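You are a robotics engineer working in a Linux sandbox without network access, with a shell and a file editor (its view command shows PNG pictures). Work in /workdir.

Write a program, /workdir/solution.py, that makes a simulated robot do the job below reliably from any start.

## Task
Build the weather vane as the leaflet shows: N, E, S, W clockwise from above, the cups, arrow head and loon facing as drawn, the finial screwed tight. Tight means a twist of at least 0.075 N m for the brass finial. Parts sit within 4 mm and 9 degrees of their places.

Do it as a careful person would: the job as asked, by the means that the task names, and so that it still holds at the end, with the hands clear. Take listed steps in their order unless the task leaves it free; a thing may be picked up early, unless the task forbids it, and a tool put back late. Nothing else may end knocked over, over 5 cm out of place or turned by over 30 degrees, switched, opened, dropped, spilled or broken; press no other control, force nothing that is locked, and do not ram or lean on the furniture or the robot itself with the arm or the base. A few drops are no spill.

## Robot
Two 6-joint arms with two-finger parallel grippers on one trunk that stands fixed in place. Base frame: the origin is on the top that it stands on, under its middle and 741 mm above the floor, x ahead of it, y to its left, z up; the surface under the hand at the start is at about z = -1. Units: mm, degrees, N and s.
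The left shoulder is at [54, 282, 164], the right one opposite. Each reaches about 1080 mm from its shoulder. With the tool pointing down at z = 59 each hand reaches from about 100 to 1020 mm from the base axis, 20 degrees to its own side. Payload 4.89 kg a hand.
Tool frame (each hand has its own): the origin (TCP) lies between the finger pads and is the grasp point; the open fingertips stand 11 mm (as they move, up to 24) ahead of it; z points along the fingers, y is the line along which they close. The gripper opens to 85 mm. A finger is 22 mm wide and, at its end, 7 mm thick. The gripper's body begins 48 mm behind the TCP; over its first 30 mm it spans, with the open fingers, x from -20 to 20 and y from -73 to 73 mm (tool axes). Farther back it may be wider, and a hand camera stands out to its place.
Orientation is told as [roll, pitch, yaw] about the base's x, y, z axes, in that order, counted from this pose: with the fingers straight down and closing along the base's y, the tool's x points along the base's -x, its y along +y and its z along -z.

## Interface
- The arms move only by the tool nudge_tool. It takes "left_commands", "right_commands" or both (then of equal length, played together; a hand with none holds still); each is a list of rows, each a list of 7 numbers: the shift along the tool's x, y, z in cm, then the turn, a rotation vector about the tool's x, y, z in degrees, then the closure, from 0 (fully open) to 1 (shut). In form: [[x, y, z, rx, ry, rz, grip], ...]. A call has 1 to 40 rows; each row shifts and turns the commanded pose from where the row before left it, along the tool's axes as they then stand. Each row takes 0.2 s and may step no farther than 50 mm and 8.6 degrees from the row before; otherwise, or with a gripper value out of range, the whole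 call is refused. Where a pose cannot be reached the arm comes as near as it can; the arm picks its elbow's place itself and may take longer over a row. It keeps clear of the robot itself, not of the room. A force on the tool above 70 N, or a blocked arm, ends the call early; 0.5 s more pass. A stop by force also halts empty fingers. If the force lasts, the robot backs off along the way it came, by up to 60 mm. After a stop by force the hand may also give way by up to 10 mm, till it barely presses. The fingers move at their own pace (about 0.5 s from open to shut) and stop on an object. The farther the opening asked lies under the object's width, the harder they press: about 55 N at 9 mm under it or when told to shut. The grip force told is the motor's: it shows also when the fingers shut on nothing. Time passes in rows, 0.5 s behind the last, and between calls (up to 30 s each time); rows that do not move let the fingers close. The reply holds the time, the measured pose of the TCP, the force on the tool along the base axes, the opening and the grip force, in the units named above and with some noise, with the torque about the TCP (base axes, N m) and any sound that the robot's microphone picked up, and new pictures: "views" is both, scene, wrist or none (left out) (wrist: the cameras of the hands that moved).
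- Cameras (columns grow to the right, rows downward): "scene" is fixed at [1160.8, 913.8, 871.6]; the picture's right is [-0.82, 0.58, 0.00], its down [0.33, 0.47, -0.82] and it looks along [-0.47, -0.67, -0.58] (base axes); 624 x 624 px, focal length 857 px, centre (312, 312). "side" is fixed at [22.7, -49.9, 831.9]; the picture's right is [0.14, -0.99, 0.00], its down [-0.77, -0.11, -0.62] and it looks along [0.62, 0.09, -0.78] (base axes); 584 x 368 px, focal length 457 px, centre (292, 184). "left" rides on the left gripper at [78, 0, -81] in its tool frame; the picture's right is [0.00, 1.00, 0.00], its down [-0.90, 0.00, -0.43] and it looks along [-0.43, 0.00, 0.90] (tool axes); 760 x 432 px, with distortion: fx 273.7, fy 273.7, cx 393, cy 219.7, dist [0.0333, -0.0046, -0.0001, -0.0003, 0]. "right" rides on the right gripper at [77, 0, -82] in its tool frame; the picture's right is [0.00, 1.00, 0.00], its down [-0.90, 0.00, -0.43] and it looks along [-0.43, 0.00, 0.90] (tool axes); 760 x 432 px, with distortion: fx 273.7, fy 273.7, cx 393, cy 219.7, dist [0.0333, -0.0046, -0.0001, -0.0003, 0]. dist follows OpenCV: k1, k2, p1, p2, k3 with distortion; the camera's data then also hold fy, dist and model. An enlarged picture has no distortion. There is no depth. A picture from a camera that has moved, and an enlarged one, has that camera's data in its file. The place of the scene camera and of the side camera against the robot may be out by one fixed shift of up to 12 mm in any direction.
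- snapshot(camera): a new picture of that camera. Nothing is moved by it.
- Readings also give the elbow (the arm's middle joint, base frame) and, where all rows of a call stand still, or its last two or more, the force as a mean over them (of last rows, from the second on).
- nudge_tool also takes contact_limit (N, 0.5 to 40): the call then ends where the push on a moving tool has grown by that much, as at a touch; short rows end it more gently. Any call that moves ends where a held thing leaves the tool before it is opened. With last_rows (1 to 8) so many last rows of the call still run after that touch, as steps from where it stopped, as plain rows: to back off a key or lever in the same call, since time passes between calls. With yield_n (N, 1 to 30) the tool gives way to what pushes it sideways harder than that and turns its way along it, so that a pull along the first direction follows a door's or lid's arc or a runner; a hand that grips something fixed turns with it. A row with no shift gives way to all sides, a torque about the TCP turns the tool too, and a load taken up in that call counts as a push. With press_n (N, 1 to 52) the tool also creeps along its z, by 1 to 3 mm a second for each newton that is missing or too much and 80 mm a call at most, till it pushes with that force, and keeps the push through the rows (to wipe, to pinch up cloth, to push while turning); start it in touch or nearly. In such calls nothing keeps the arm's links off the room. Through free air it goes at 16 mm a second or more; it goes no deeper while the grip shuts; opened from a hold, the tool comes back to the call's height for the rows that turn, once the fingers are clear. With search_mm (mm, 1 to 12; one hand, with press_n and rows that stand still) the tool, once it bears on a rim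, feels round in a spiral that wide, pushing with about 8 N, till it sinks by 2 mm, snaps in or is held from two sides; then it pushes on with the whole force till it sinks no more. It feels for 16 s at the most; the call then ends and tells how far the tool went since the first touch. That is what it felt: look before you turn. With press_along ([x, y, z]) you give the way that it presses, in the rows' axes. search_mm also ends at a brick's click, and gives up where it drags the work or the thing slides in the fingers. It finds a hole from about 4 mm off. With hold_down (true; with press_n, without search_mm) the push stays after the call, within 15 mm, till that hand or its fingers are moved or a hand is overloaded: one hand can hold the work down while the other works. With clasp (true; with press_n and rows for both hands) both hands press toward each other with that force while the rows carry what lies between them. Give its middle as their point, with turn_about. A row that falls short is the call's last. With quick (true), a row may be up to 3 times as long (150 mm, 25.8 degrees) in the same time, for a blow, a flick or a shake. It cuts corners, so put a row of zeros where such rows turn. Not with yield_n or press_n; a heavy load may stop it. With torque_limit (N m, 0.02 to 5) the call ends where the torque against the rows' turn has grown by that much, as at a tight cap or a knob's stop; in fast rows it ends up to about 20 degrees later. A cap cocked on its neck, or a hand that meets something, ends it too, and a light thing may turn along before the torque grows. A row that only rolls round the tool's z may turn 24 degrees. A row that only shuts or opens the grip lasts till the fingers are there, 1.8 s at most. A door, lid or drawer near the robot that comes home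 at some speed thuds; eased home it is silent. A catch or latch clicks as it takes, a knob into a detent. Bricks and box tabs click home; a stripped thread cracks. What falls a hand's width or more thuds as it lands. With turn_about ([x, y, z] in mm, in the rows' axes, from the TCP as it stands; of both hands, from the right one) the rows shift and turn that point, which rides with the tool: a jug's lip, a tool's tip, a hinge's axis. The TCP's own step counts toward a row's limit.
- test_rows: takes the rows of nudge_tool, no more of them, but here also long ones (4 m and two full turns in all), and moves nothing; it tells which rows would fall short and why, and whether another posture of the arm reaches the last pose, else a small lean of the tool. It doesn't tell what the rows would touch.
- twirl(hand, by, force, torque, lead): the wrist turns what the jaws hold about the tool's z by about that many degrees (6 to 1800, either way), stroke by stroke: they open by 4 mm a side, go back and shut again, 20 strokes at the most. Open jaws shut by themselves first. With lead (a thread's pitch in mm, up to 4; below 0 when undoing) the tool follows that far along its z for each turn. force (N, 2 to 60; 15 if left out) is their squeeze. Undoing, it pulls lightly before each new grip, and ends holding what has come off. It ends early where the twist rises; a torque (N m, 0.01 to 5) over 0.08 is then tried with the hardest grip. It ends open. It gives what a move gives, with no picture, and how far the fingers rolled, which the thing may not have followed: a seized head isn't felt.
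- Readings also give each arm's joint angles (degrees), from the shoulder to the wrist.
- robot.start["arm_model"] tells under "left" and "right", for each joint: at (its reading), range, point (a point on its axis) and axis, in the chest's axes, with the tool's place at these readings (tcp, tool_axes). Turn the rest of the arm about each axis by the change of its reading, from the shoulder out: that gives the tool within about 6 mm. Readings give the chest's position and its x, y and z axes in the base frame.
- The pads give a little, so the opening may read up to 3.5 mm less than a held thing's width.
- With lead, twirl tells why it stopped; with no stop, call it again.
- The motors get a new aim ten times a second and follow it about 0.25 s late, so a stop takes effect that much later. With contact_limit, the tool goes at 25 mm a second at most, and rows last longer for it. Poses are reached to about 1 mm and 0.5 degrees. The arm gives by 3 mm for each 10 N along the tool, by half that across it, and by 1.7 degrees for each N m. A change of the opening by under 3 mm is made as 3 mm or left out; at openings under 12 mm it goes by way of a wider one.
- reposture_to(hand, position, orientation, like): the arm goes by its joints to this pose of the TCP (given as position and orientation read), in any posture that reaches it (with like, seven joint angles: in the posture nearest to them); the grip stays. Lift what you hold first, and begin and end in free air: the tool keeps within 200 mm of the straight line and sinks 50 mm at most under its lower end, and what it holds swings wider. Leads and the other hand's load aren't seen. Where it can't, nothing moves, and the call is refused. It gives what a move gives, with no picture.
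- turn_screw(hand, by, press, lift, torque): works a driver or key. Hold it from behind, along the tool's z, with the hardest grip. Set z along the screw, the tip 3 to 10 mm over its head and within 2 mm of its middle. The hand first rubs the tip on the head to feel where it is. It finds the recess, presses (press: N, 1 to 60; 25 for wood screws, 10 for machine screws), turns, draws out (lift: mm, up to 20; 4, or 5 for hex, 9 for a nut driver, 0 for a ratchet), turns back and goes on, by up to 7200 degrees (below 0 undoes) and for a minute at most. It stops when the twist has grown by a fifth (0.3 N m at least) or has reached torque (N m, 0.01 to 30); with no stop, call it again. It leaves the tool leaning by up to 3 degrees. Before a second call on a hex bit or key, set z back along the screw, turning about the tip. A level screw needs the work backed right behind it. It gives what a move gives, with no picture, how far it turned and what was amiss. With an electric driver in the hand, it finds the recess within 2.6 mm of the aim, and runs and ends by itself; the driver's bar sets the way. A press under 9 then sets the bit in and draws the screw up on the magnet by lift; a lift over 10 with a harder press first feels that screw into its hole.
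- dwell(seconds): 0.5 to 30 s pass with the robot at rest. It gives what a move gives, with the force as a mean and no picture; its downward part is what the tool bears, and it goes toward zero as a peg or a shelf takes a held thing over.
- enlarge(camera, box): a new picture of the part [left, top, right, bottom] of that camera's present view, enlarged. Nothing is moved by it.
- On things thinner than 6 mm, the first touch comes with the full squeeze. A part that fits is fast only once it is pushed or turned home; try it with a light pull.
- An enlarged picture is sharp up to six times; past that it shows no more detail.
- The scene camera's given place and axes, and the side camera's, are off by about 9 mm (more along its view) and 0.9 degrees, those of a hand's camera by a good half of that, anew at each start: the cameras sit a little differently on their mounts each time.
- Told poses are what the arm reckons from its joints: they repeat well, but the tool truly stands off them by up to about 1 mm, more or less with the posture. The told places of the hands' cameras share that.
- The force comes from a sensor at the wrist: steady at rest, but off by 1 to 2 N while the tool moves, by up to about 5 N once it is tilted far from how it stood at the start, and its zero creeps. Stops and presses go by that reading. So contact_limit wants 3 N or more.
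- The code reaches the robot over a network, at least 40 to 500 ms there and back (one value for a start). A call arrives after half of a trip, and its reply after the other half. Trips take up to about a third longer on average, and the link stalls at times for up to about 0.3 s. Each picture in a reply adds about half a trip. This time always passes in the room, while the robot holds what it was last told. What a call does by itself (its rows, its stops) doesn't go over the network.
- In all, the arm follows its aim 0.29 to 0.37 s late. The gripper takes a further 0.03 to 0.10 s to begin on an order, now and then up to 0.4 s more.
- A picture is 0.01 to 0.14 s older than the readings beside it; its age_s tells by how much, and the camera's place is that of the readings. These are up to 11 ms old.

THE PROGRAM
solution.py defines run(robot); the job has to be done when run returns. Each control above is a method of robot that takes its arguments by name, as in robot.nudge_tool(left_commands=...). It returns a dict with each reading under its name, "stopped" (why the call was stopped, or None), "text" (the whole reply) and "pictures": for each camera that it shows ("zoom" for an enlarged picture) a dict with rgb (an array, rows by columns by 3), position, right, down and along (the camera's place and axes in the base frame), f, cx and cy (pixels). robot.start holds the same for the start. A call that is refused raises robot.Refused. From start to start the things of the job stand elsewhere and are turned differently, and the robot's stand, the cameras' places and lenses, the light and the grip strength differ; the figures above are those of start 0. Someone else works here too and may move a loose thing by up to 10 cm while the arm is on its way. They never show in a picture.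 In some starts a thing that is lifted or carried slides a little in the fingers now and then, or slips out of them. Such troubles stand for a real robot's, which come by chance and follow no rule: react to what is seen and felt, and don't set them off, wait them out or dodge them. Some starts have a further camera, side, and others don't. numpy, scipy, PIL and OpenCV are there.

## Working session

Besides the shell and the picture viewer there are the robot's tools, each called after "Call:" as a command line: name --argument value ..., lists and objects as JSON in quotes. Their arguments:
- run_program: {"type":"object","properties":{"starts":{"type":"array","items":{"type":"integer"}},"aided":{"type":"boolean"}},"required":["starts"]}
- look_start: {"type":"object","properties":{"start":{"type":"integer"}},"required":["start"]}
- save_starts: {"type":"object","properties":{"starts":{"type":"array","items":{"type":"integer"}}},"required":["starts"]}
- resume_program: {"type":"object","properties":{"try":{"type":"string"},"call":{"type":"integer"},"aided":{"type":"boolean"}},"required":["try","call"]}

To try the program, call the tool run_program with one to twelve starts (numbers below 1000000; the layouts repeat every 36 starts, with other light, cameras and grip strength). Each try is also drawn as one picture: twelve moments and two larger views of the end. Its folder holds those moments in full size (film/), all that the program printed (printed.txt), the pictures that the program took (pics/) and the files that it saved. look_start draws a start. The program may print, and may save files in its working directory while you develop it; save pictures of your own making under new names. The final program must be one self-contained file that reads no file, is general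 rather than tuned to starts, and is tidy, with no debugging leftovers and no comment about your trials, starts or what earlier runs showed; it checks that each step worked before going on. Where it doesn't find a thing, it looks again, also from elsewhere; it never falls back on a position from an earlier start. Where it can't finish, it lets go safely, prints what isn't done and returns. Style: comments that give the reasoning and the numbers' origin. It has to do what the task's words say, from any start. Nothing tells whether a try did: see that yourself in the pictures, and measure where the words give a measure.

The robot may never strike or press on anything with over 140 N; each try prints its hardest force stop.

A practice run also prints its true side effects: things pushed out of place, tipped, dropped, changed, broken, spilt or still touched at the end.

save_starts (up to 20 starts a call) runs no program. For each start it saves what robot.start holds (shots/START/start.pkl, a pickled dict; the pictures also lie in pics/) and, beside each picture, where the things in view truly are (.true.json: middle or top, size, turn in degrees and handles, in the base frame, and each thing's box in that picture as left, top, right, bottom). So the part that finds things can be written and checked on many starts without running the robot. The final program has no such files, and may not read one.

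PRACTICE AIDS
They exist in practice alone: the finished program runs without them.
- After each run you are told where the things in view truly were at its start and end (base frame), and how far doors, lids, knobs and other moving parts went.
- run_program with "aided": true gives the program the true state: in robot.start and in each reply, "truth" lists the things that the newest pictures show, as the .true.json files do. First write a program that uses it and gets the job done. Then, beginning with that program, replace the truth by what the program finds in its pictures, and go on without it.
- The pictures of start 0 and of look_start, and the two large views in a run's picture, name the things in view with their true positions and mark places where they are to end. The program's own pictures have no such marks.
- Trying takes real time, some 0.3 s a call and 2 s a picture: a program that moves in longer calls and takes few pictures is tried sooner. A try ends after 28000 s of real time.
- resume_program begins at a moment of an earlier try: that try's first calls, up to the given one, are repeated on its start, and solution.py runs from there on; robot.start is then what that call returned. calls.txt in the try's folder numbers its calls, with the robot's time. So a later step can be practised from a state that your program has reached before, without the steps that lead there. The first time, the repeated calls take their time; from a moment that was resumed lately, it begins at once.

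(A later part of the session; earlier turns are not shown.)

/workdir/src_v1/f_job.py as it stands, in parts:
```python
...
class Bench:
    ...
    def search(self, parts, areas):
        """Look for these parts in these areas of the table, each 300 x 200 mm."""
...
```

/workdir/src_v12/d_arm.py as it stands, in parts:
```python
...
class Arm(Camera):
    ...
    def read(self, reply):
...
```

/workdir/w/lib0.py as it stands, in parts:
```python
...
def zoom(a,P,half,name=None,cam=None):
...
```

```bash
cd /workdir; python3 -c "
from PIL import Image
im=Image.open('runs/042_start295/film.png'); print(im.size)
im=Image.open('runs/042_start295/film/11_1499s.png'); print(im.size)
"; ls runs/042_start295/pics | tail -12; ls runs/042_start295/pics | wc -l; ls w | grep -i -v "^[et][0-9]" | head -40
```

```text
(1280, 1000)
(640, 400)
931_zoom.json
931_zoom.png
932_zoom.json
932_zoom.png
933_zoom.json
933_zoom.png
934_zoom.json
934_zoom.png
935_zoom.json
935_zoom.png
950_zoom.json
950_zoom.png
334
D18.pkl
cal.py
dev.py
dims.py
drops.py
ed.py
fake.py
g.png
leaf.pkl
leaf36.pkl
leaflet.png
lf.py
lf2.py
lib0.py
m1.py
m10.py
m2.py
m3.py
m4.py
m5.py
m6.py
m7.py
m8.py
m9.py
mont.py
mont0.png
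mont1.png
mont2.png
o.png
o1.png
o2.png
o3.png
orth.py
out
parts7.pkl
rect.py
sheet.py
show.sh
sim.py
sv.py
```

View /workdir/runs/042_start301/film.png

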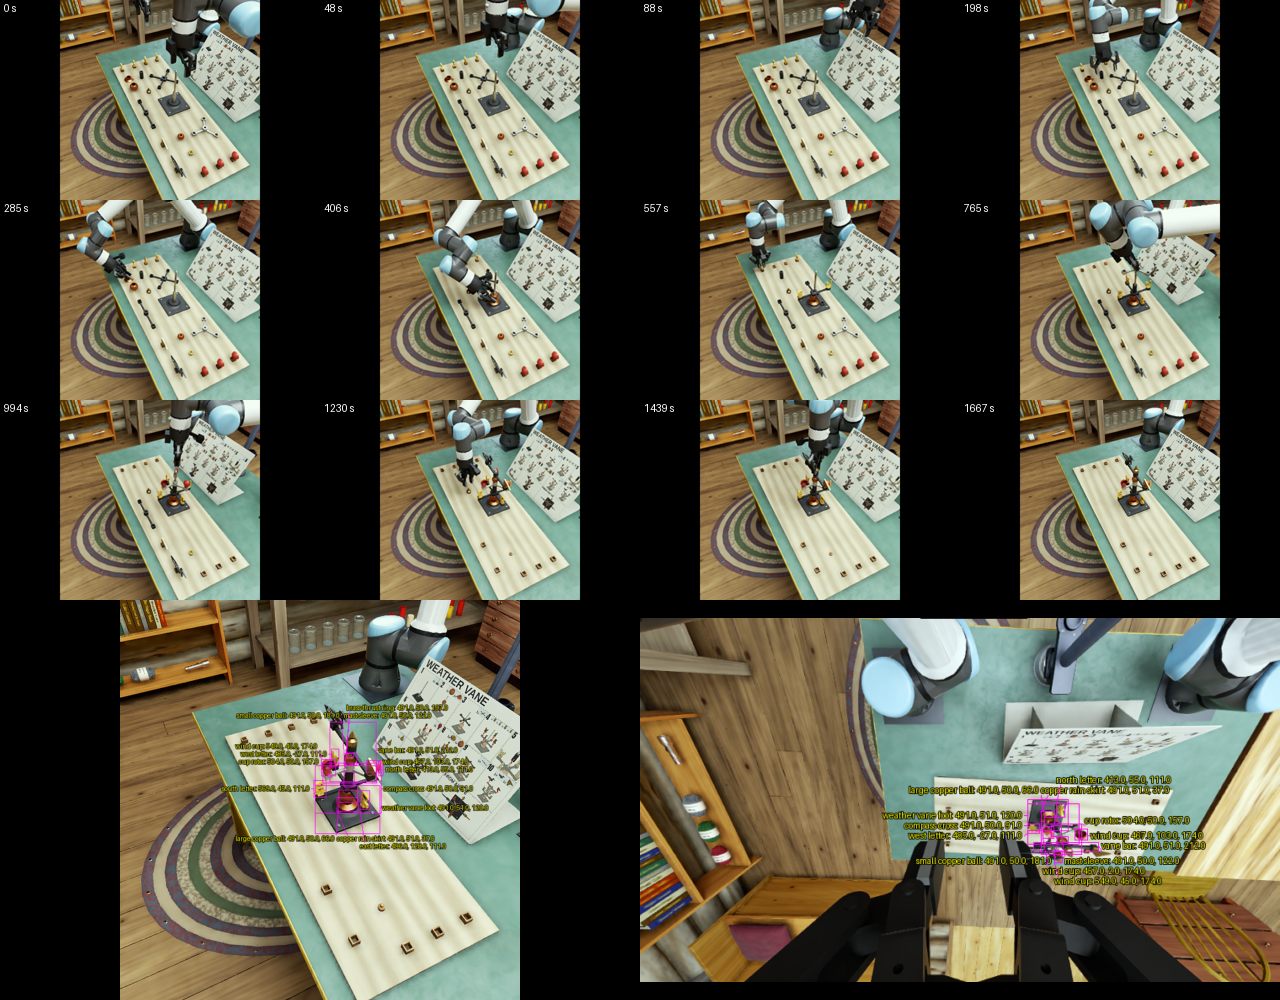

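```bash
cd /workdir; cat > w/endm.py <<'E'
import sys,glob,os
from PIL import Image,ImageDraw
runs=sorted(glob.glob(f'/workdir/runs/{sys.argv[1]}_*'))
def num(p): return int(os.path.basename(p).split('_')[0])
for part in range(0,len(runs),6):
    M=Image.new('RGB',(1750,6*235))
    for i,r in enumerate(runs[part:part+6]):
        ps=sorted(glob.glob(r+'/pics/*zoom.png'),key=num)[-7:]
        for j,p in enumerate(ps):
            im=Image.open(p).convert('RGB'); im.thumbnail((248,233)); M.paste(im,(j*250,i*235))
            ImageDraw.Draw(M).text((j*250+2,i*235+2),r[-3:]+' '+str(num(p)),fill='red')
    M.save(f'/workdir/w/end{part//6}.png')
E
python3 w/endm.py 042
```

```text
(no output)
```

View /workdir/w/end0.png

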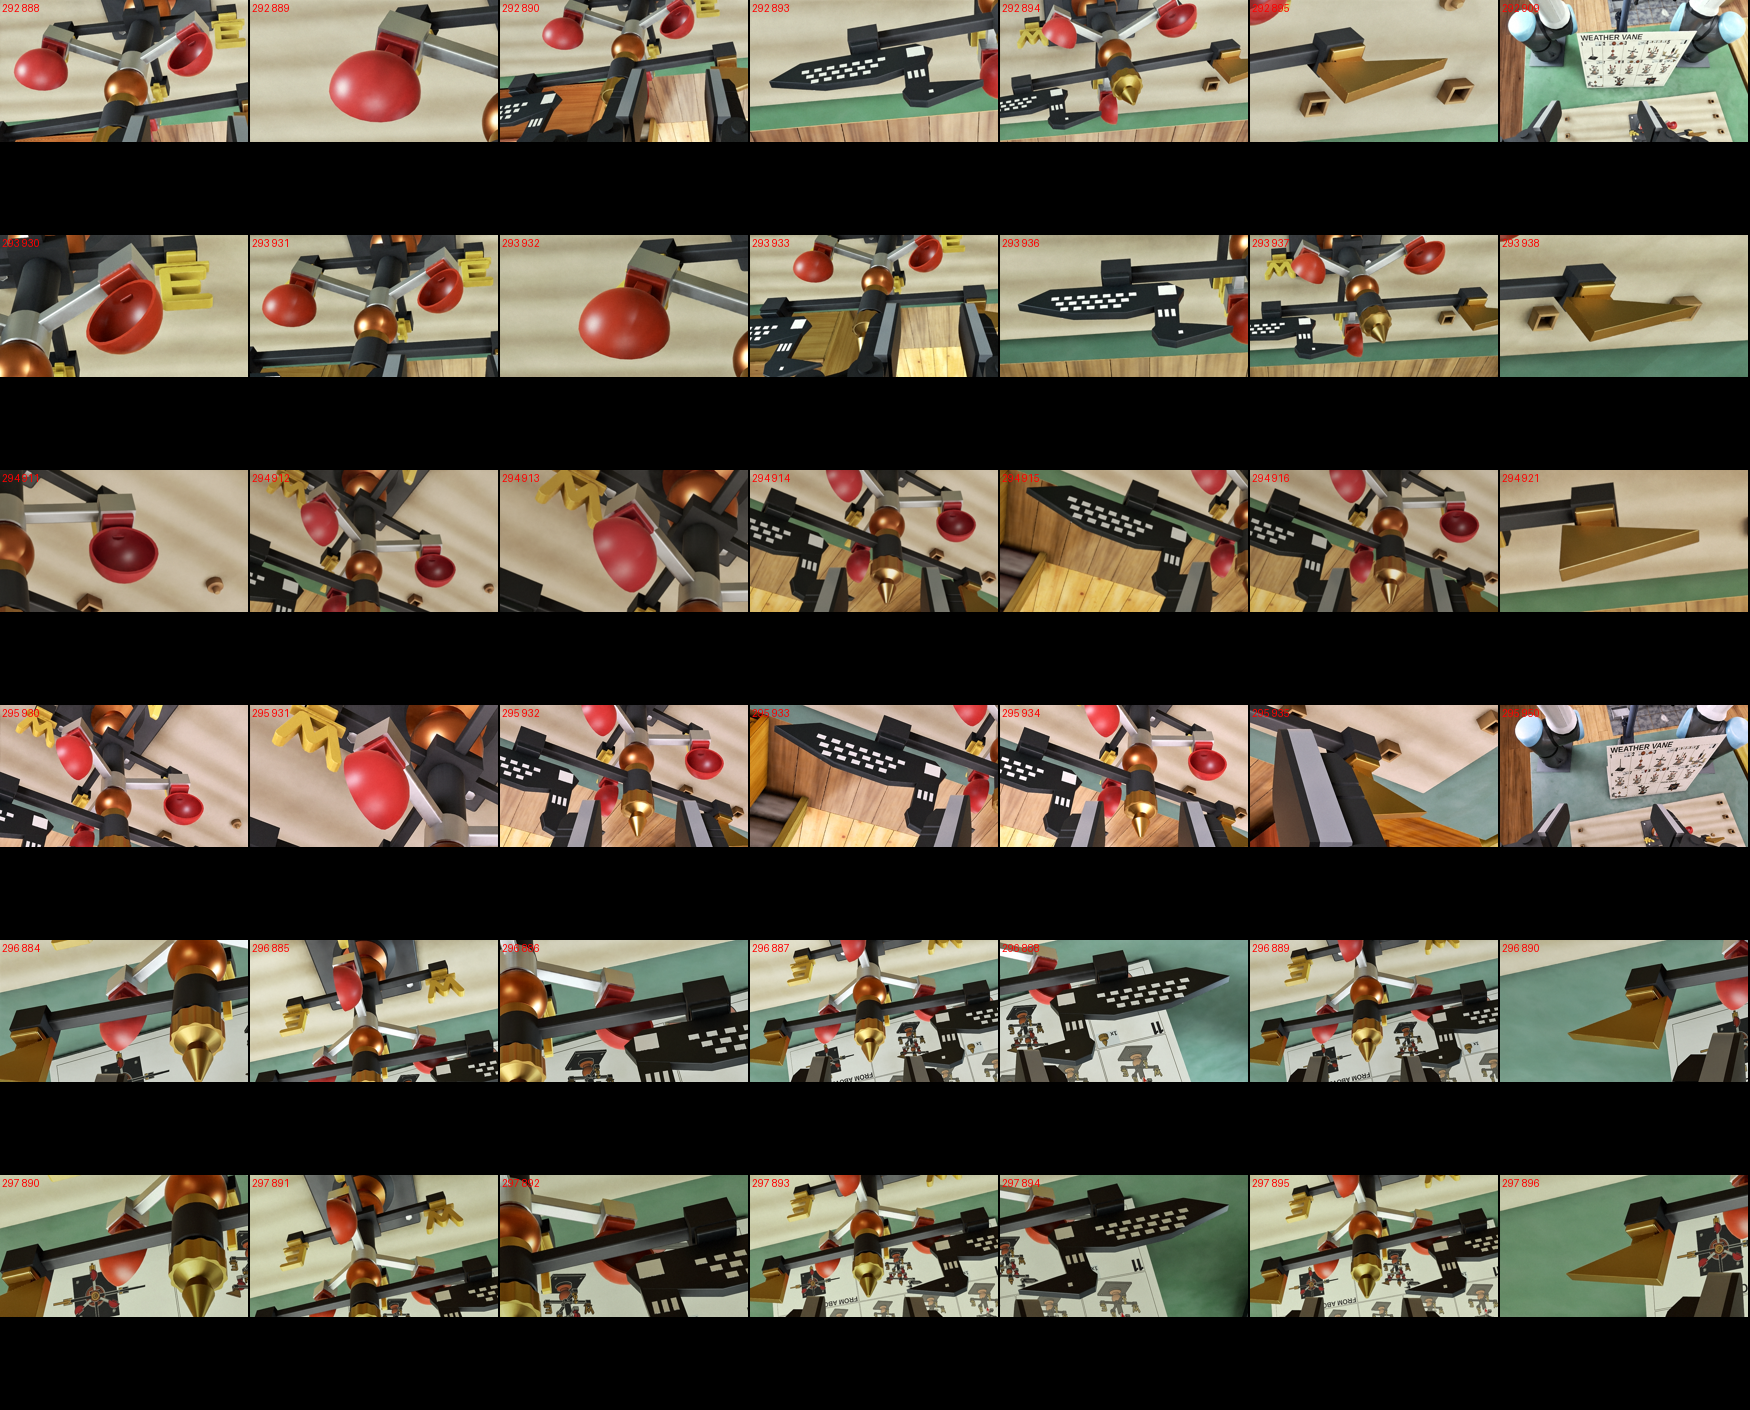

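View /workdir/w/end1.png

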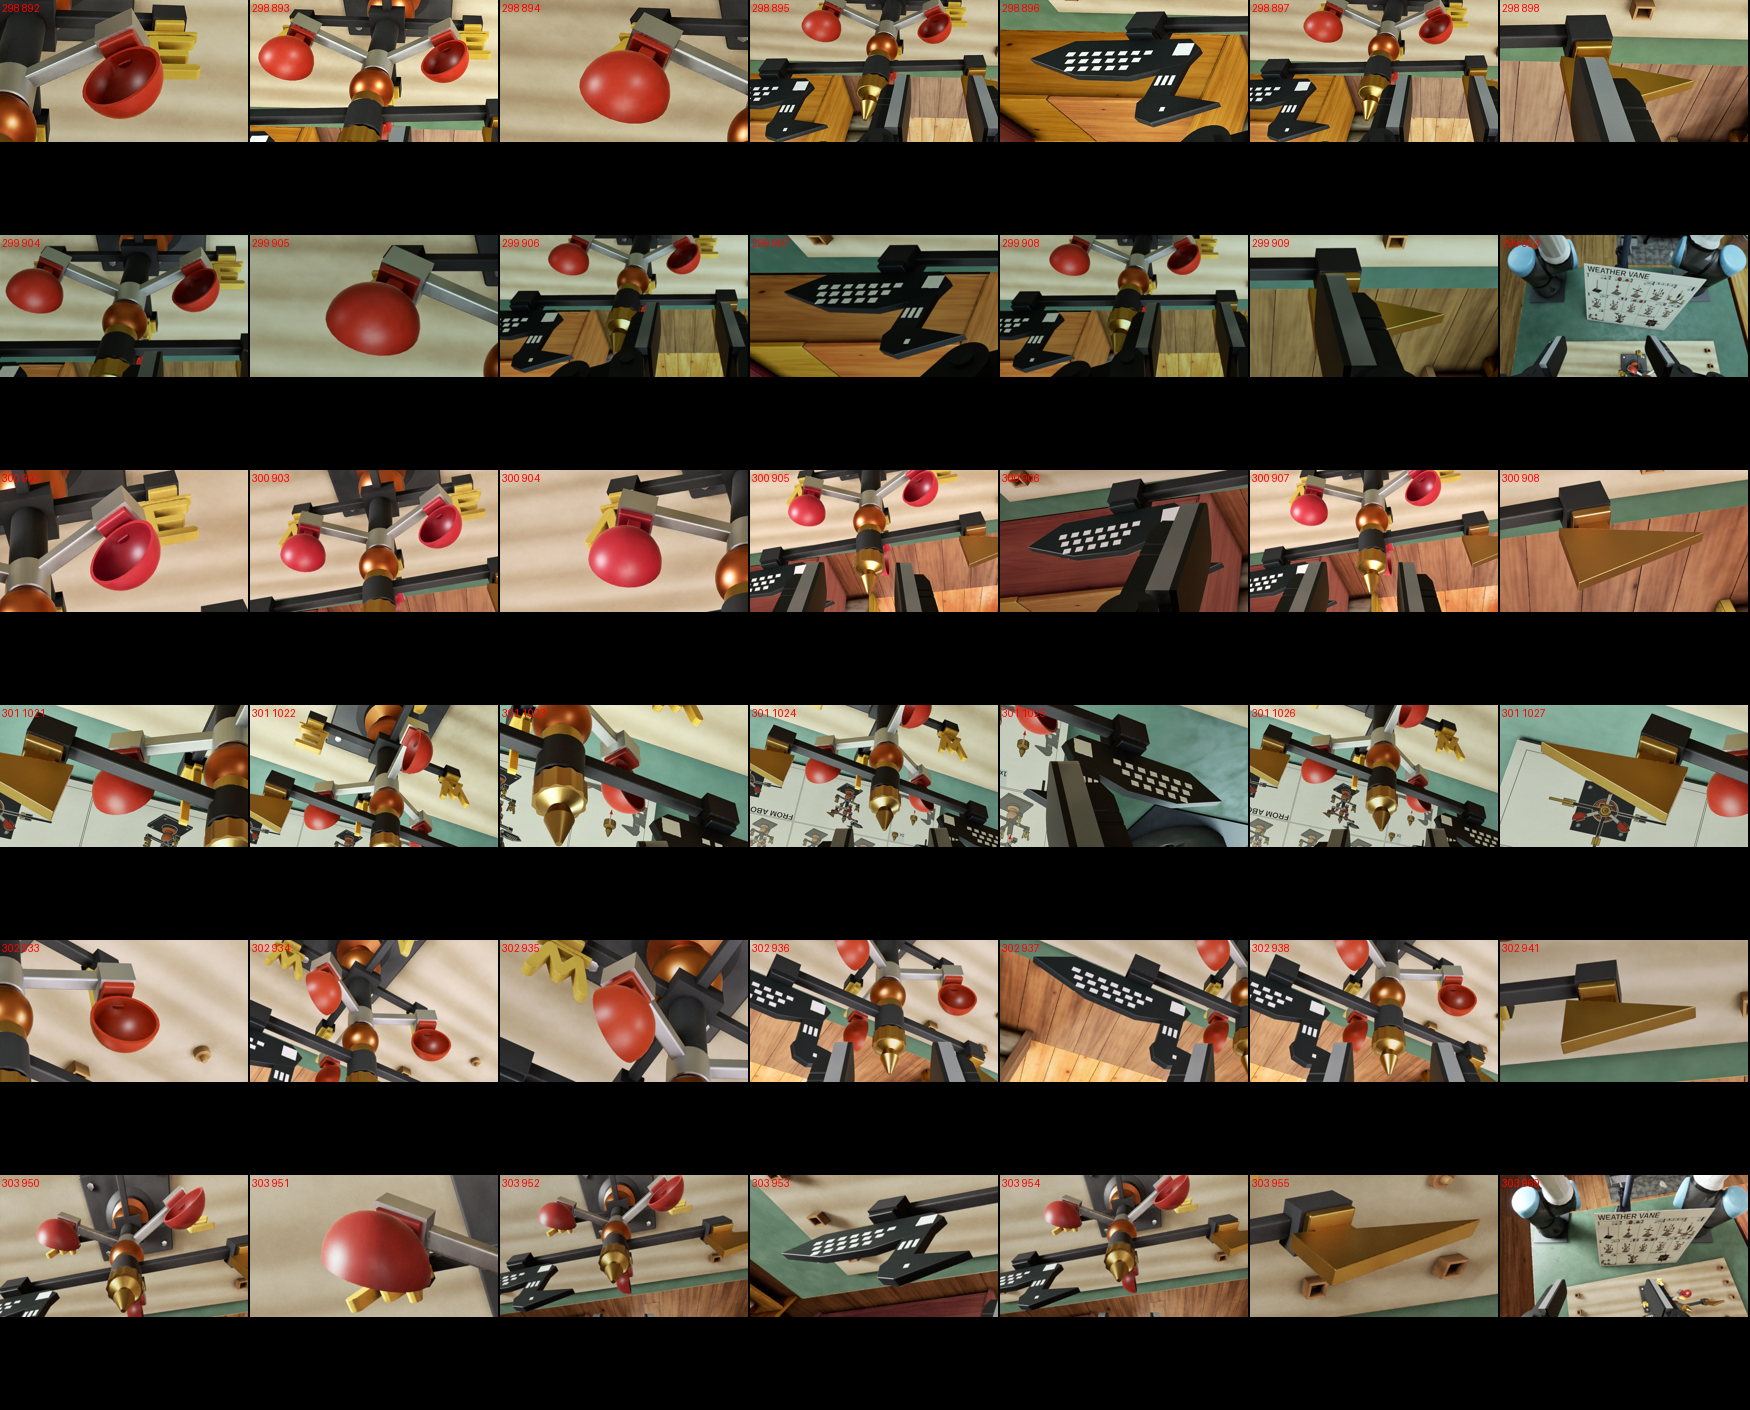

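```bash
cd /workdir; head -3 runs/042_start303/calls.txt | cut -c1-200; python3 - <<'E'
import re,glob
for r in sorted(glob.glob('runs/042_*')):
    L=open(r+'/calls.txt').read().splitlines()
    T=[]
    for l in L:
        m=re.search(r'([\d.]+) s',l)
        if m: T.append((float(m.group(1)),l[:60]))
    d=[(round(b[0]-a[0]),i+1) for i,(a,b) in enumerate(zip(T,T[1:]))]
    print(r[-3:],T[-1][0],sorted(d)[::-1][:8], [round(T[k][0]) for k in range(0,len(T),100)])
E
```

```text
1 5.0 s nudge_tool
2 9.3 s nudge_tool
3 10.0 s test_rows
292 1377.8 [(26, 67), (11, 73), (10, 79), (9, 648), (9, 540), (9, 455), (9, 264), (9, 242)] [4, 194, 376, 524, 674, 806, 944, 1106, 1304]
293 1494.4 [(26, 67), (12, 73), (11, 125), (10, 166), (9, 485), (9, 327), (9, 286), (9, 264)] [4, 192, 398, 550, 719, 854, 998, 1154, 1361]
294 1604.6 [(26, 67), (19, 102), (14, 73), (12, 79), (11, 117), (10, 104), (9, 464), (9, 270)] [4, 228, 461, 626, 802, 948, 1108, 1285, 1501]
295 1498.4 [(26, 67), (12, 73), (10, 107), (10, 79), (9, 862), (9, 657), (9, 459), (9, 132)] [4, 203, 381, 523, 683, 821, 972, 1143, 1347]
296 1376.0 [(28, 67), (12, 107), (12, 73), (9, 820), (9, 467), (9, 288), (9, 250), (9, 229)] [5, 201, 376, 529, 697, 828, 972, 1132, 1322]
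297 1360.8 [(26, 67), (11, 73), (10, 79), (9, 828), (9, 639), (9, 455), (9, 299), (8, 628)] [4, 196, 366, 511, 661, 792, 929, 1105, 1299]
298 1489.0 [(24, 67), (12, 73), (10, 79), (9, 643), (9, 548), (9, 455), (9, 284), (9, 246)] [5, 212, 398, 570, 730, 877, 1038, 1222, 1435]
299 1635.0 [(24, 67), (12, 73), (10, 121), (10, 79), (9, 645), (9, 539), (9, 456), (9, 308)] [4, 223, 425, 599, 790, 957, 1119, 1313, 1528]
300 1454.1 [(30, 79), (25, 67), (12, 113), (12, 73), (9, 838), (9, 466), (9, 308), (9, 264)] [5, 211, 404, 553, 724, 861, 1012, 1170, 1378]
301 1667.0 [(27, 67), (12, 73), (11, 107), (10, 151), (10, 79), (9, 954), (9, 638), (9, 292)] [4, 208, 394, 558, 724, 860, 1016, 1163, 1336, 1549]
302 1517.8 [(25, 67), (14, 107), (12, 73), (10, 151), (10, 79), (9, 866), (9, 481), (8, 567)] [4, 210, 394, 544, 707, 852, 1009, 1158, 1366]
303 2132.4 [(31, 132), (31, 109), (31, 103), (31, 97), (30, 115), (27, 127), (26, 67), (14, 73)] [5, 275, 690, 891, 1095, 1289, 1486, 1675, 1901, 2110]
```

```bash
cd /workdir; cat src/f_job.py
```

```text
# ------------------------------------------------------------------------------------------------
# Finding things
# ------------------------------------------------------------------------------------------------

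SURE = 0.65  # a right pose has three quarters of its edges or more in the picture, a wrong one about half
CLEAR = 0.78  # where many poses are tried, the best of the wrong ones come to 0.7
# How far a pose may be off, as three shifts (mm) and three turns (degrees)
ON_LEVEL = (3, 3, 0.1, 0.02, 0.02, 6)
ANY_WAY = (3, 3, 3, 6, 6, 6)
ON_MAST = (0.7, 0.7, 0.7, 3, 3, 6)  # arms have play: they turn, and tip towards their heavier side
SEESAW = (0.7, 0.7, 0.7, 0, 3, 6)  # nothing weighs on the bar's sides, and a picture hardly tells its roll
IN_SEAT = (2, 2, 0.3, 2, 2, 5)
ALL_ROUND = (0, 40, -40, 80, -80, 120, -120, 160, -160)


def grid(frame, x, y, step):
    """Points in a frame's level plane; x and y are (from, to)."""
    return carry(frame, [(a, b, 0) for a in np.arange(*x, step) for b in np.arange(*y, step)])


def round_about(point, reach, step):
    return grid(pose(point), (-reach, reach + 1), (-reach, reach + 1), step)


def placed(things):
    return [(thing.shape, thing.place) for thing in things]


class Bench:
    """The two arms, and what they know of the table."""

    def __init__(self, robot):
        self.robot = robot
        self.arms = self.right, self.left = Arm(robot, "right"), Arm(robot, "left")
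        self.scene = Camera(robot, "scene", slack=1.2)  # it sees where a tool truly is: up to 1 mm off the told place
        self.worker = self.right  # the arm that the leaflet has made room for
        # Till the foot is measured: a middling size of the kit, and a board ahead on the robot's level.
        self.scale, self.board = 0.96, pose((500, 0, BOARD)) @ spin(90)
        self.foot = Thing("foot", Shape(foot_solids(), scale=self.scale, step=2), fold=4)
        self.leaflet = Thing("leaflet", Shape(leaflet_solids(), step=6))
        self.leaflet_home = None
        self.parts = []

    def things(self, without=()):
        stands = [part.stand for part in self.parts if part.stand]
        return [thing for thing in (self.foot, self.leaflet, *self.parts, *stands)
                if thing.place is not None and thing not in without]

    @cached_property
    def mast(self):
        return Shape(self.foot.shape.solids[1:])

    def known(self):
        """All that a lost part can't be, as (shape, pose) pairs. It may well lie on the foot's plate."""
        return [(self.mast, self.foot.place), *placed(self.things([self.foot]))]

    def other(self, arm):
        return self.left if arm is self.right else self.right

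    @cached_property
    def rim(self):
        return Thing("rim", Shape(rim_solids(), scale=self.scale, step=4), self.board)

    def is_off_board(self, point):
        local, corners = carry(inverse(self.board), point), self.rim.shape.corners
        return ((local < corners.min(0)) | (local > corners.max(0)))[:2].any()

    def room(self, arm, without=(), at=None):
        """At a point beside the board the hand may go lower. A part that wasn't made out may still be on the vane."""
        is_low = at is not None and self.is_off_board(at)
        unseen = [Thing(part.name, part.shape, part.target) for part in self.missing()
                  if part.was_on_vane() and not (arm.load and arm.load.part is part)]
        return Room(arm, self.other(arm), self.things(without) + unseen + ([self.rim] if is_low else []),
                    self.board[2, 3] - BOARD * is_low)

    # Moving about. One arm works at a time, while the other is parked.

    def parking(self, arm):
        """High up and drawn in, with the shoulder swung back from the leaflet."""
        return shifted(tool_axes(0), (140, 235 if arm is self.left else -235, 700))

    def park(self, arm):
        if distance(arm.tool, self.parking(arm))[0] > 10:
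            self.drive(arm, self.room(arm).route(self.parking(arm)))

    def drive(self, arm, path):
        if path is None:
            raise Mishap(f"the {arm.name} arm has no clear way")
        arm.go(*path, speed=150 if arm.load else 240)

    def travel(self, arm, goal):
        self.park(self.other(arm))
        path = self.room(arm).route(goal)
        if path is None:
            self.park(arm)
            path = self.room(arm).route(goal)
        self.drive(arm, path)

    def travel_to_any(self, arms, goals):
        """Bring the first arm that can to the first of its goals(arm) with room. Tells which, or None."""
        for arm in arms:
            self.park(self.other(arm))
            room = self.room(arm)
            for goal in goals(arm):
                path = room.clearance(goal) >= 12 and room.route(goal)
                if path:
                    self.drive(arm, path)
                    return arm
        return None

    def nearest_first(self, point):
        """Each arm has its half of the board; the middle goes to the one that is at work."""
        if self.worker.load:
            return [self.worker]
        border = 100 if self.worker is self.right else -100
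        return self.arms if carry(inverse(self.board), point)[0] < border else self.arms[::-1]

    def face(self, point, radius, aways, leans, yaws=ALL_ROUND, suits=lambda arm, tool: True):
        """Point a hand's camera at what lies within the radius round a point. Tells which arm's, or None."""
        def goals(arm):
            for away, lean, yaw in product(aways, leans, yaws):
                # The camera leans by 25 degrees towards the fingers, which begin 5 degrees further on.
                tool = arm.viewpoint(point, yaw, lean, away, np.clip(30 - np.degrees(radius / away), 15, 25) - lean)
                if suits(arm, tool):
                    yield tool

        return self.travel_to_any(self.nearest_first(point), goals)

    # Looking at a thing whose place is roughly known

    def screens(self, arm, thing, tool=None):
        """What may hide a thing from this arm's camera: the fingers, their load, the things near the ray."""
        tool = arm.tool if tool is None else tool
        ray = np.linspace((tool @ arm.mount)[:3, 3], thing.middle, 30)
        near = [other for other in self.things([thing, *thing.members])
                if cdist(ray, [other.middle]).min() < other.shape.radius + thing.shape.radius]
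        load = [(arm.load.part.shape, tool @ arm.load.held)] if arm.load else []
        return [(fingers_shape(round(arm.gap)), tool), *load, *placed(near)]

    def shown(self, arm, thing, tool):
        """The share of a thing's outline that the camera would see with the tool at this pose."""
        return Outline(View(arm.lens), thing.shape, thing.place, self.screens(arm, thing, tool),
                       tool @ arm.mount, most=150).shown

    def sight(self, arm, thing, margin=8):
        return arm.look(thing.corners, margin), self.screens(arm, thing)

    def sides(self, thing, margin=8, rays=()):
        """Go round a thing, halting at each side from which enough of it shows. Tells which arm is there.

        The sides are 40 degrees apart, also from the given rays; where the arms have no room for that, 20 will do.
        """
        def suits(arm, tool):
            return (all(angle_between(arm.ray(thing, tool), other) > apart for other in rays)
                    and self.shown(arm, thing, tool) > (0.3 if thing is self.foot else 0.6))

        away = 170 + 1.5 * thing.shape.radius
        for apart in (40, 20):
            while arm := self.face(thing.middle, thing.shape.radius + margin, (away, away + 90), (35, 50, 20, 60),
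                                   suits=suits):
                rays += (arm.ray(thing, arm.tool),)
                yield arm

    def sights(self, thing, margin):
        return (self.sight(arm, thing, margin) for arm in self.sides(thing, margin))

    def glances(self, arm, thing, margin):
        """Up to four sights. The first is from where the arm is, unless that is too low to tell turns."""
        is_steep = angle_between(arm.ray(thing, arm.tool), UP) < 62
        here = [self.sight(arm, thing)] if is_steep and self.shown(arm, thing, arm.tool) > 0.25 else []
        return islice(chain(here, self.sights(thing, margin)), 4)

    def track(self, arm, thing, spread, reach, leeway=None, guesses=()):
        """See where a piece of the vane is now, with all that it carries. Tells whether it was seen.

        It is sought near its last place and near the guesses; with a leeway (mm), also that far
        away and turned any way. A move beyond its play (12 mm) has to be borne out by a second view.
        """
        likely, corners = [thing.place, *guesses], thing.shape.corners
        for view, screens in self.glances(arm, thing, 8 + (leeway or 0)):
            place, score = confirm((view, screens), thing.shape, likely, spread, narrowing(reach))
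            if score < SURE and leeway is not None:
                turns = [spin(yaw_of(thing.place) + yaw / thing.fold) for yaw in range(-180, 180, 3 * thing.fold)]
                found = candidates(view, thing.shape, turns, round_about(thing.place[:3, 3], leeway, 4), tolerance=4)
                place, score = best_fit([(view, screens)], thing.shape, [place for _, place in found], spread,
                                        narrowing(reach))
            log("  track", thing.name, score, *(() if place is None else (inverse(thing.place) @ place, view, thing.shape, place)))  # dev
            if score < SURE:
                continue
            if any(np.linalg.norm(carry(place - other, corners), axis=1).max() < 12 for other in likely):
                self.relocate(thing, place)
                return True
            likely.append(place)
        return False

    def relocate(self, thing, place):
        """What it carries goes along, and so does the spot where a part was last seen on it."""
        move = place @ inverse(thing.place)
        carried = [part for part in self.parts if thing in (part.carrier, part.carrier.carrier)]
        for part in [part for part in carried if part.was_on_vane()]:
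            part.last_seen = move @ part.last_seen
        for part in carried:
            if part.seated:
                part.place = move @ part.place
        thing.place = place

    def see_cross(self, arm, cross):
        """A letter on one side may tip it about the ball's rim, till it jams on the mast at some 15 degrees.

        One view tells little of the tilt of so flat a thing, so its letters are fitted along with it.
        """
        letters = [part for part in self.parts if part.seated and part.carrier is cross]
        solids = [carry(part.seat, solid) for part in letters for solid in part.shape.solids]
        shape, centre = Shape(cross.shape.solids + solids, cross.shape.rims), cross.target[:3, 3]
        # Each tilt goes with the point that it tips about: the ball's flat top has a radius of 14.5 mm.
        tilts = [(tilt, 14.5 * self.scale * unit(tilt + 1e-9)) for tilt in round_about((0, 0, 0), 15, 2.5)]
        tipped = [shifted(cross.target, -centre) @ pose(rim, np.cross(UP, tilt)) @ pose(-rim)
                  for tilt, rim in tilts if np.linalg.norm(tilt) < 18]
        for view, screens in self.glances(arm, Thing("cross", shape, cross.place, members=[cross, *letters]), 15):
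            found = [place for _, place in candidates(view, shape, tipped, centre[None], screens[:1], 2, 4, 4)]
            same, new = (best_fit([(view, screens)], shape, places, ON_MAST, narrowing(3))
                         for places in ([cross.place], found))
            place, score = new if new[1] > same[1] + 0.04 else same
            log("  track", "cross", score, inverse(cross.target) @ place, "same", same[1], "new", new[1], inverse(cross.target) @ new[0], view, shape, place)  # dev
            if max(score, agreement(view, cross.shape, place, screens)) >= SURE:  # a letter may have fallen off
                self.relocate(cross, place)
                return True
        return False

    def see_arms(self, arm, carrier):
        if carrier.name == "cross":
            return self.see_cross(arm, carrier)
        return carrier is self.foot or self.track(arm, carrier, SEESAW if carrier.name == "bar" else ON_MAST, 8, 0)

    def see_vane(self, arm, carrier):
        """The foot is loose, and the arms turn and tip on the mast."""
        if not self.track(arm, self.foot, ON_LEVEL, 4, 120):
            raise Mishap("the foot is not to be seen")
        if not self.see_arms(arm, carrier):
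            raise Mishap(f"the {carrier.name} is not to be seen")

    # The leaflet, the foot and the cameras

    def find_leaflet(self):
        """Look back at it from high up. It stands close before the shoulders, so it is sought first."""
        shape, table = self.leaflet.shape, pose((0, 0, self.board[2, 3] - BOARD))
        for (y, yaw), (arm, side) in product(((100, 0), (-20, -15), (180, 15)), zip(self.arms, (-1, 1))):
            if not self.travel_to_any([arm], lambda _: [shifted(tool_axes(side * yaw, 38), (380, side * y, 480))]):
                continue
            view = arm.look(box((90, 380), (-420, 420), (0, 200)))
            turns = [spin(yaw) for yaw in range(60, 121, 2)]
            found = candidates(view, shape, turns, grid(table, (170, 420), (-300, 320), 6), tolerance=8, most=6)
            spread = (15, 15, 0.2, 0.1, 0.1, 3) if self.foot.place is not None else (15, 15, 5, 0.7, 1, 3)
            place, score = best_fit([(view, [arm.fingers])], shape,
                                    [place for _, place in found], spread, (15, 10, 6, 4, 2))
            log("leaflet", score, place, view, shape)  # dev
            if score > SURE:
                self.leaflet.place = place
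                return
        raise Mishap("the leaflet is not to be seen")

    def find_foot(self):
        """Look over the table from high up, where nothing on it can be in the way."""
        arm, shape = self.right, self.foot.shape
        for x, y in ((0, 0), (-200, 0), (0, -130), (200, 0)):
            area = self.board @ pose((x, y, 0))
            if not self.travel_to_any([arm], lambda _: [arm.viewpoint(area[:3, 3], yaw, 15, 500) for yaw in ALL_ROUND]):
                continue
            view = arm.look(carry(area, box(520, 340, 0)))
            spots = grid(area, (-220, 220), (-130, 130), 4)
            for _, place in candidates(view, shape, turns_of(shape, np.eye(4), 4, 4), spots, tolerance=4):
                place, _ = refine([(view, ())], shape, place, (8, 8, 8, 0.5, 0.5, 6), narrowing(6, 2))
                close = arm.look(carry(place, shape.corners))
                # The camera isn't calibrated yet, so this fit is left free to tilt and rise.
                if refine([(close, ())], shape, place, (9, 9, 25, 1.5, 1.5, 3), narrowing(6, 0.5))[1] > SURE:
                    # Of the plate's four sides, the one towards the robot and the leaflet is north.
                    self.foot.place = pose(place[:3, 3]) @ spin(90 + wrap(yaw_of(place) - 90, 90))
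< truncated lines 280-298 >
...  def poses(numbers, view=view):
                place = pose(numbers[:3]) @ spin(numbers[3]) @ np.diag([*[numbers[4]] * 3, 1])
                return place, view.told @ pose(numbers[5:8], numbers[8:])

            sights.append((view, shape, [arm.fingers], poses))
        start = [*self.foot.place[:3, 3], yaw_of(self.foot.place), self.scale, *[0] * 6]
        spread = [*((10, 10, 10, 2, 0.04) if first else (0.3, 0.3, 0.3, 0.2, 0.001)), 6, 6, 9, 0.6, 0.6, 0.6]
        numbers = adjust(sights, start, spread, (12, 10, 8, 6, 4, 3, 2, 1.5, 1, 0.7, 0.5))
        scores, strengths = [], []
        for view, _, screens, poses in sights:
            place, view.camera = poses(numbers)
            outline, strength = edges_along(view, shape, place, screens)
            if outline.shown > 0.3:  # a camera that sits far back has the palm in its way
                scores.append(agreement(view, shape, place, screens))
                strengths.extend(strength)
        log("cal", np.round(scores, 2), numbers.round(3).tolist())  # dev
        if len(scores) < 4 or min(scores) < SURE - 0.1:
            raise Mishap(f"the {arm.name} camera's views of the foot don't agree")
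        arm.mounting_error = pose(numbers[5:8], numbers[8:])
        # Dim light or a soft lens weakens all edges. In a good picture, three quarters of the foot's are over 16.
        arm.gain = float(np.clip(arm.gain * 16 / max(np.percentile(strengths, 25), 1), 1, 2.2))
        log("gain", arm.gain)  # dev
        if first:
            self.scale = numbers[4]
            self.board = self.foot.place = pose(numbers[:3]) @ spin(numbers[3])
            self.foot.shape = Shape(foot_solids(), scale=self.scale, step=2)
        arm.offset = numbers[:3] - self.foot.place[:3, 3]

    def calibrate_scene(self):
        """The foot, now that its place is known, tells how the room's camera really stands."""
        for arm in self.arms:
            self.park(arm)
        view, foot = self.scene.look(self.foot.corners, margin=50), self.foot
        across = shifted(view.camera, (foot.place - view.camera)[:3, 3])
        found = candidates(view, foot.shape, [spin(yaw_of(foot.place))], grid(across, (-60, 61), (-60, 61), 2))
        frame = shifted(view.camera, foot.middle - view.camera[:3, 3])
        seen, score = best_fit([(view, ())], foot.shape, [place for _, place in found], (5, 5, 15, 1, 1, 1),
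                               narrowing(4), frame)
        log("scene", score, inverse(foot.place) @ seen, view, foot.shape, seen)  # dev
        if score > SURE:
            self.scene.mounting_error = inverse(view.told) @ foot.place @ inverse(seen) @ view.told
        else:
            self.scene = None

    def move_leaflet(self, goal):
        """Carry it by its top edge, just off the table: dragged, it would dig its corner in."""
        arm, leaflet = self.right, self.leaflet
        grasp = LEAN @ pose((0, 1, CARD - 4)) @ STRAIGHT_DOWN
        back, lift = pose((0, 0, -48)), pose((0, 0, 12))
        for _ in range(4):
            if distance(leaflet.place, goal)[0] < 12:
                return
            self.travel(arm, leaflet.place @ grasp @ back)
            arm.open_to(40)
            if not arm.follow([leaflet.place @ grasp], contact_limit=5):
                arm.open_to(0)
                level = arm.tool[2, 3]
                if not arm.follow([lift @ arm.tool], speed=40):
                    arm.follow([lift @ goal @ grasp], contact_limit=8)
                log("card", arm.gap, arm.force)  # dev
                arm.follow([shifted(arm.tool, (0, 0, level - arm.tool[2, 3]))], speed=10, contact_limit=5)
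                arm.open_to(40)
                leaflet.place = arm.tool @ inverse(grasp)
            arm.go(arm.tool @ back)
            arm.open_to(FULL_GAP)
            self.find_leaflet()
        if distance(leaflet.place, goal)[0] > 30:
            raise Mishap("the leaflet can't be moved")

    def behind_board(self, place):
        """A place for the leaflet, set back where its lower edge would come within 8 mm of the board."""
        gap = carry(inverse(self.board) @ place, self.leaflet.shape.corners).min(0) - self.rim.shape.corners.max(0)
        return shifted(place, max(8 - gap[1], 0) * self.board[:3, 1])

    def make_room(self, arm):
        """Move the leaflet sideways if this arm's shoulder would brush it over its half of the board."""
        side, other = (1 if arm is self.left else -1), self.other(arm)
        spots = [(390, 110, 20), (390, -170, 20), (150, 110, 0), (0, -170, 20), (-90, -90, 100), (-90, 90, 100)]
        postures = [(arm, shifted(tool_axes(0), carry(self.board, (side * x, y, z)))) for x, y, z in spots]
        solved = [(a, a.chain.solve(tool)) for a, tool in postures + [(other, self.parking(other))]]
        limbs = np.vstack([a.chain.limbs(angles) for a, angles in solved if angles is not None])
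        skin = cKDTree(self.leaflet.shape.skin)
        places = [self.leaflet.place] + [self.behind_board(self.leaflet_home @ pose((x, 0, 0)))
                                         for x in sorted(range(-250, 251, 10), key=abs)]
        gaps = np.array([(skin.query(carry(inverse(place), limbs[:, :3]))[0] - limbs[:, 3]).min()
                         for place in places])
        if gaps[0] < min(25, gaps.max() - 10):
            log("room", arm.name, gaps[0], gaps.max())  # dev
            self.move_leaflet(places[np.argmax(gaps > min(45, gaps.max() - 3))])
        self.park(other)
        self.worker = arm

    # The parts as they are laid out

    def survey(self):
        """Look over the board in six pictures, each for 300 x 200 mm."""
        tiles, fits, known = [], [], placed(self.things())
        for x, y in product((300, 0, -300), (-120, 80)):
            area = self.board @ pose((x, y, 0))
            arm = self.face(area[:3, 3], 130, [480], (25, 35, 45))
            if arm:
                tiles.append((arm.look(carry(area, box(400, 260, (0, 50)))), area, arm.fingers))
        dump("survey", [tile[:2] for tile in tiles], self.board, self.scale)  # dev
        # From this high the small brass parts look alike; they are left to the close views below.
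        kinds = {part.name: part for part in self.missing() if part.name not in (*"NESW", "ring", "finial")}
        for part in kinds.values():
            turns = turns_of(part.shape, part.laid_out, part.fold)
            found = [(score, view, place) for view, area, _ in tiles for score, place in
                     candidates(view, part.shape, turns, grid(area, (-150, 150), (-100, 100), 3), known, most=4)]
            for _, view, place in sorted(found, key=lambda fit: -fit[0])[:6]:
                place, score = refine([(view, part.footing(place))], part.shape, place, ON_LEVEL, narrowing(3, 0.5))
                if score > CLEAR:
                    fits.append((score + part.shape.radius / 500, part.name, place))
        # A part may look like a bit of a larger one, so large and clear matches are taken first.
        for score, name, place in sorted(fits, key=lambda fit: -fit[0]):
            part = next((part for part in self.missing() if part.name == name), None)
            if part and self.is_vacant(part, place):
                part.stands_at(place)
                log("found", part.name, score - part.shape.radius / 500, inverse(self.board) @ place)  # dev
        for view, area, fingers in reversed(tiles):
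            for spot in strangers(view, area, (165, 115), [fingers, *self.known()]):
                if self.missing():
                    self.identify(spot)

    def missing(self):
        return [part for part in self.parts if part.place is None]

    def from_above(self, without):
        """The other things' points as seen from above, for asking what is nearest."""
        return cKDTree(np.vstack([carry(other.place, other.shape.skin)[:, :2]
                                  for other in (self.rim, *self.things([without]))]))

    def is_vacant(self, part, place):
        return np.mean(self.from_above(part).query(carry(place, part.shape.skin)[:, :2])[0] < 2) < 0.1

    # Parts that have fallen, or been moved

    def find(self, part):
        """Look for it ever farther from where it was last seen, then once more from the other side."""
        near = (self.board if part.last_seen is None else part.last_seen)[:3, 3] * (1, 1, 0) + UP * self.board[2, 3]

        def by_distance(points):
            return sorted(points, key=lambda point: np.linalg.norm(point - near))

        def spots():
            if part.was_on_vane():
                yield (part.target @ inverse(part.laid_out))[:3, 3]
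            for turn in (0, 130):
                yield from by_distance(self.look_round(near, turn))
            if part.stand and part.stand.place is not None:
                yield part.stand.place[:3, 3]
            for turn, point in product((0, 130), by_distance(grid(self.board, (-360, 361), (-90, 151), 240))):
                yield from by_distance(self.look_round(point, turn))
            yield from by_distance(carry(self.foot.place, square(80, 0)))  # black parts don't stand out on the plate

        tried = []
        for spot in spots():
            if all(np.linalg.norm(spot - other) > 20 for other in tried):
                tried.append(spot)
                self.identify(spot)
                if part.place is not None:
                    return
        part.was_sought = True

    def look_round(self, point, turn):
        """The spots within 160 mm of a point where something unknown lies."""
        area = shifted(self.board, point - self.board[:3, 3])
        arm = self.face(point, 160, (400, 480), (20, 35), [yaw + turn for yaw in ALL_ROUND])
        if not arm:
            return []
        view, fingers, doubtful = arm.look(carry(area, box(320, 320, (0, 40)))), arm.fingers, []
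        # What falls may knock other things away. Those that this view leaves in doubt are seen from close by.
        for thing in self.things([self.leaflet, *(part for part in self.parts if part.seated)]):
            if np.linalg.norm((thing.middle - point)[:2]) < 160 and self.shown(arm, thing, arm.tool) > 0.6:
                if refine([(view, self.screens(arm, thing))], thing.shape, thing.place, ON_LEVEL)[1] < SURE:
                    doubtful.append(thing)
        for thing in doubtful:
            if thing is self.foot:
                self.see_vane(arm, thing)
            elif not self.track(arm, thing, ON_LEVEL, 3):
                log("!! gone", thing.name)  # dev
                thing.place = None
        spots = strangers(view, area, (160, 160), [fingers, *self.known()])
        log("  seek", [carry(inverse(self.board), s)[:2].round() for s in spots], view)  # dev
        return spots

    def identify(self, spot):
        """Two close views tell whether one of the missing parts is at this spot, and just how it lies."""
        missing = {part.name: part for part in reversed(self.missing())}.values()
        something = Thing("something", Shape([box(30, 30, (8, 30))]), pose(spot))
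        sights = list(islice(self.sights(something, margin=15 + max(part.shape.radius for part in missing)), 2))
        if len(sights) < 2:
            return
        # First as it is laid out; then as it rests on the level; then any way up, as it may lean on something.
        all_sides, fits = np.vstack([circle(np.cos(a), np.sin(a), 18) for a in np.radians(range(-90, 91, 20))]), []
        for rests in (lambda part: [part.laid_out], lambda part: part.rests, lambda part: part.lying(all_sides)):
            fits += [(*self.lie_of(part, rests(part), spot, sights), part) for part in missing]
            place, score, part = max(fits, key=lambda fit: evidence(sights, fit[2].shape, *fit[:2]))
            for view, _ in sights * bool(score): log("  identify", part.name, [fit[1] for fit in fits], inverse(self.board) @ place, view, part.shape, place)  # dev
            if score > (0.9 if "ball" in part.name else CLEAR):  # a ball's outline fits whichever way up it is
                break
        if score > SURE + 0.06:
            part.stands_at(shifted(place, max(-self.height_of(part, place) - 0.5, 0) * UP))  # out of the table

    def height_of(self, part, place):
        """Of its lowest point, over the board or the table beside it."""
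        lowest = min(carry(place, part.shape.corners), key=lambda corner: corner[2])
        return lowest[2] - self.board[2, 3] + BOARD * self.is_off_board(lowest)

    def lie_of(self, part, rests, spot, sights):
        """The part's best pose near a spot, and its agreement: one view gives a guess, the other its height."""
        others = placed(thing for thing in self.parts if thing.place is not None)
        spots, fits = round_about(spot, 15 + 0.8 * part.shape.radius, 2.5), [(None, 0.0)]
        turns = [turn for rest in rests for turn in turns_of(part.shape, rest, part.fold)]
        for (view, screens), (second, _) in (sights, sights[::-1]):
            for _, guess in candidates(view, part.shape, turns, spots, screens[:1] + others, 2, 8, 25):
                guess, _ = refine([(view, screens)], part.shape, guess, (3, 3, 0.1, 8, 8, 8), narrowing(3, 1))
                ray = view.camera[:3, 3] - guess[:3, 3]
                heights = guess[:3, 3] + np.outer(np.arange(-8, 110, 1.5), ray / ray[2])
                for _, place in candidates(second, part.shape, [shifted(guess, -guess[:3, 3])], heights, most=1):
                    both = [(view, screens + part.footing(place)) for view, screens in sights]
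                    place, score = refine(both, part.shape, place, ANY_WAY, narrowing(3))
                    # Where the fit is very good, the part may rather have pushed its neighbour aside.
                    if score > SURE - 0.1 and self.is_plausible(part, place, sights, 2 if score < 0.85 else 6):
                        fits.append((place, score))
        return max(fits, key=lambda fit: evidence(sights, part.shape, *fit))

    def is_plausible(self, part, place, sights, overlap):
        """A part rests on something, is no deeper (mm) inside anything, and shows more than other things' edges."""
        if part.carrier.place is not None and part.is_over_target(place):
            return True
        skin = carry(place, part.shape.skin)
        depths = {thing: thing.shape.depth(carry(inverse(thing.place), skin)).max() for thing in self.things()}
        masks = [(view.covered([(part.shape, place)]), view.covered(self.known())) for view, _ in sights]
        height = self.height_of(part, place)
        on_stand = any(abs(stand[2, 3] - self.board[2, 3]) < 2 for _, stand in part.footing(place))
        return (height > -2.5 and (height < 3 or on_stand or max(depths.values()) > -3)
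                and all(depth < overlap or thing.name == "stand" for thing, depth in depths.items())
                and any((own > known).sum() > 0.35 * own.sum() for own, known in masks))
```

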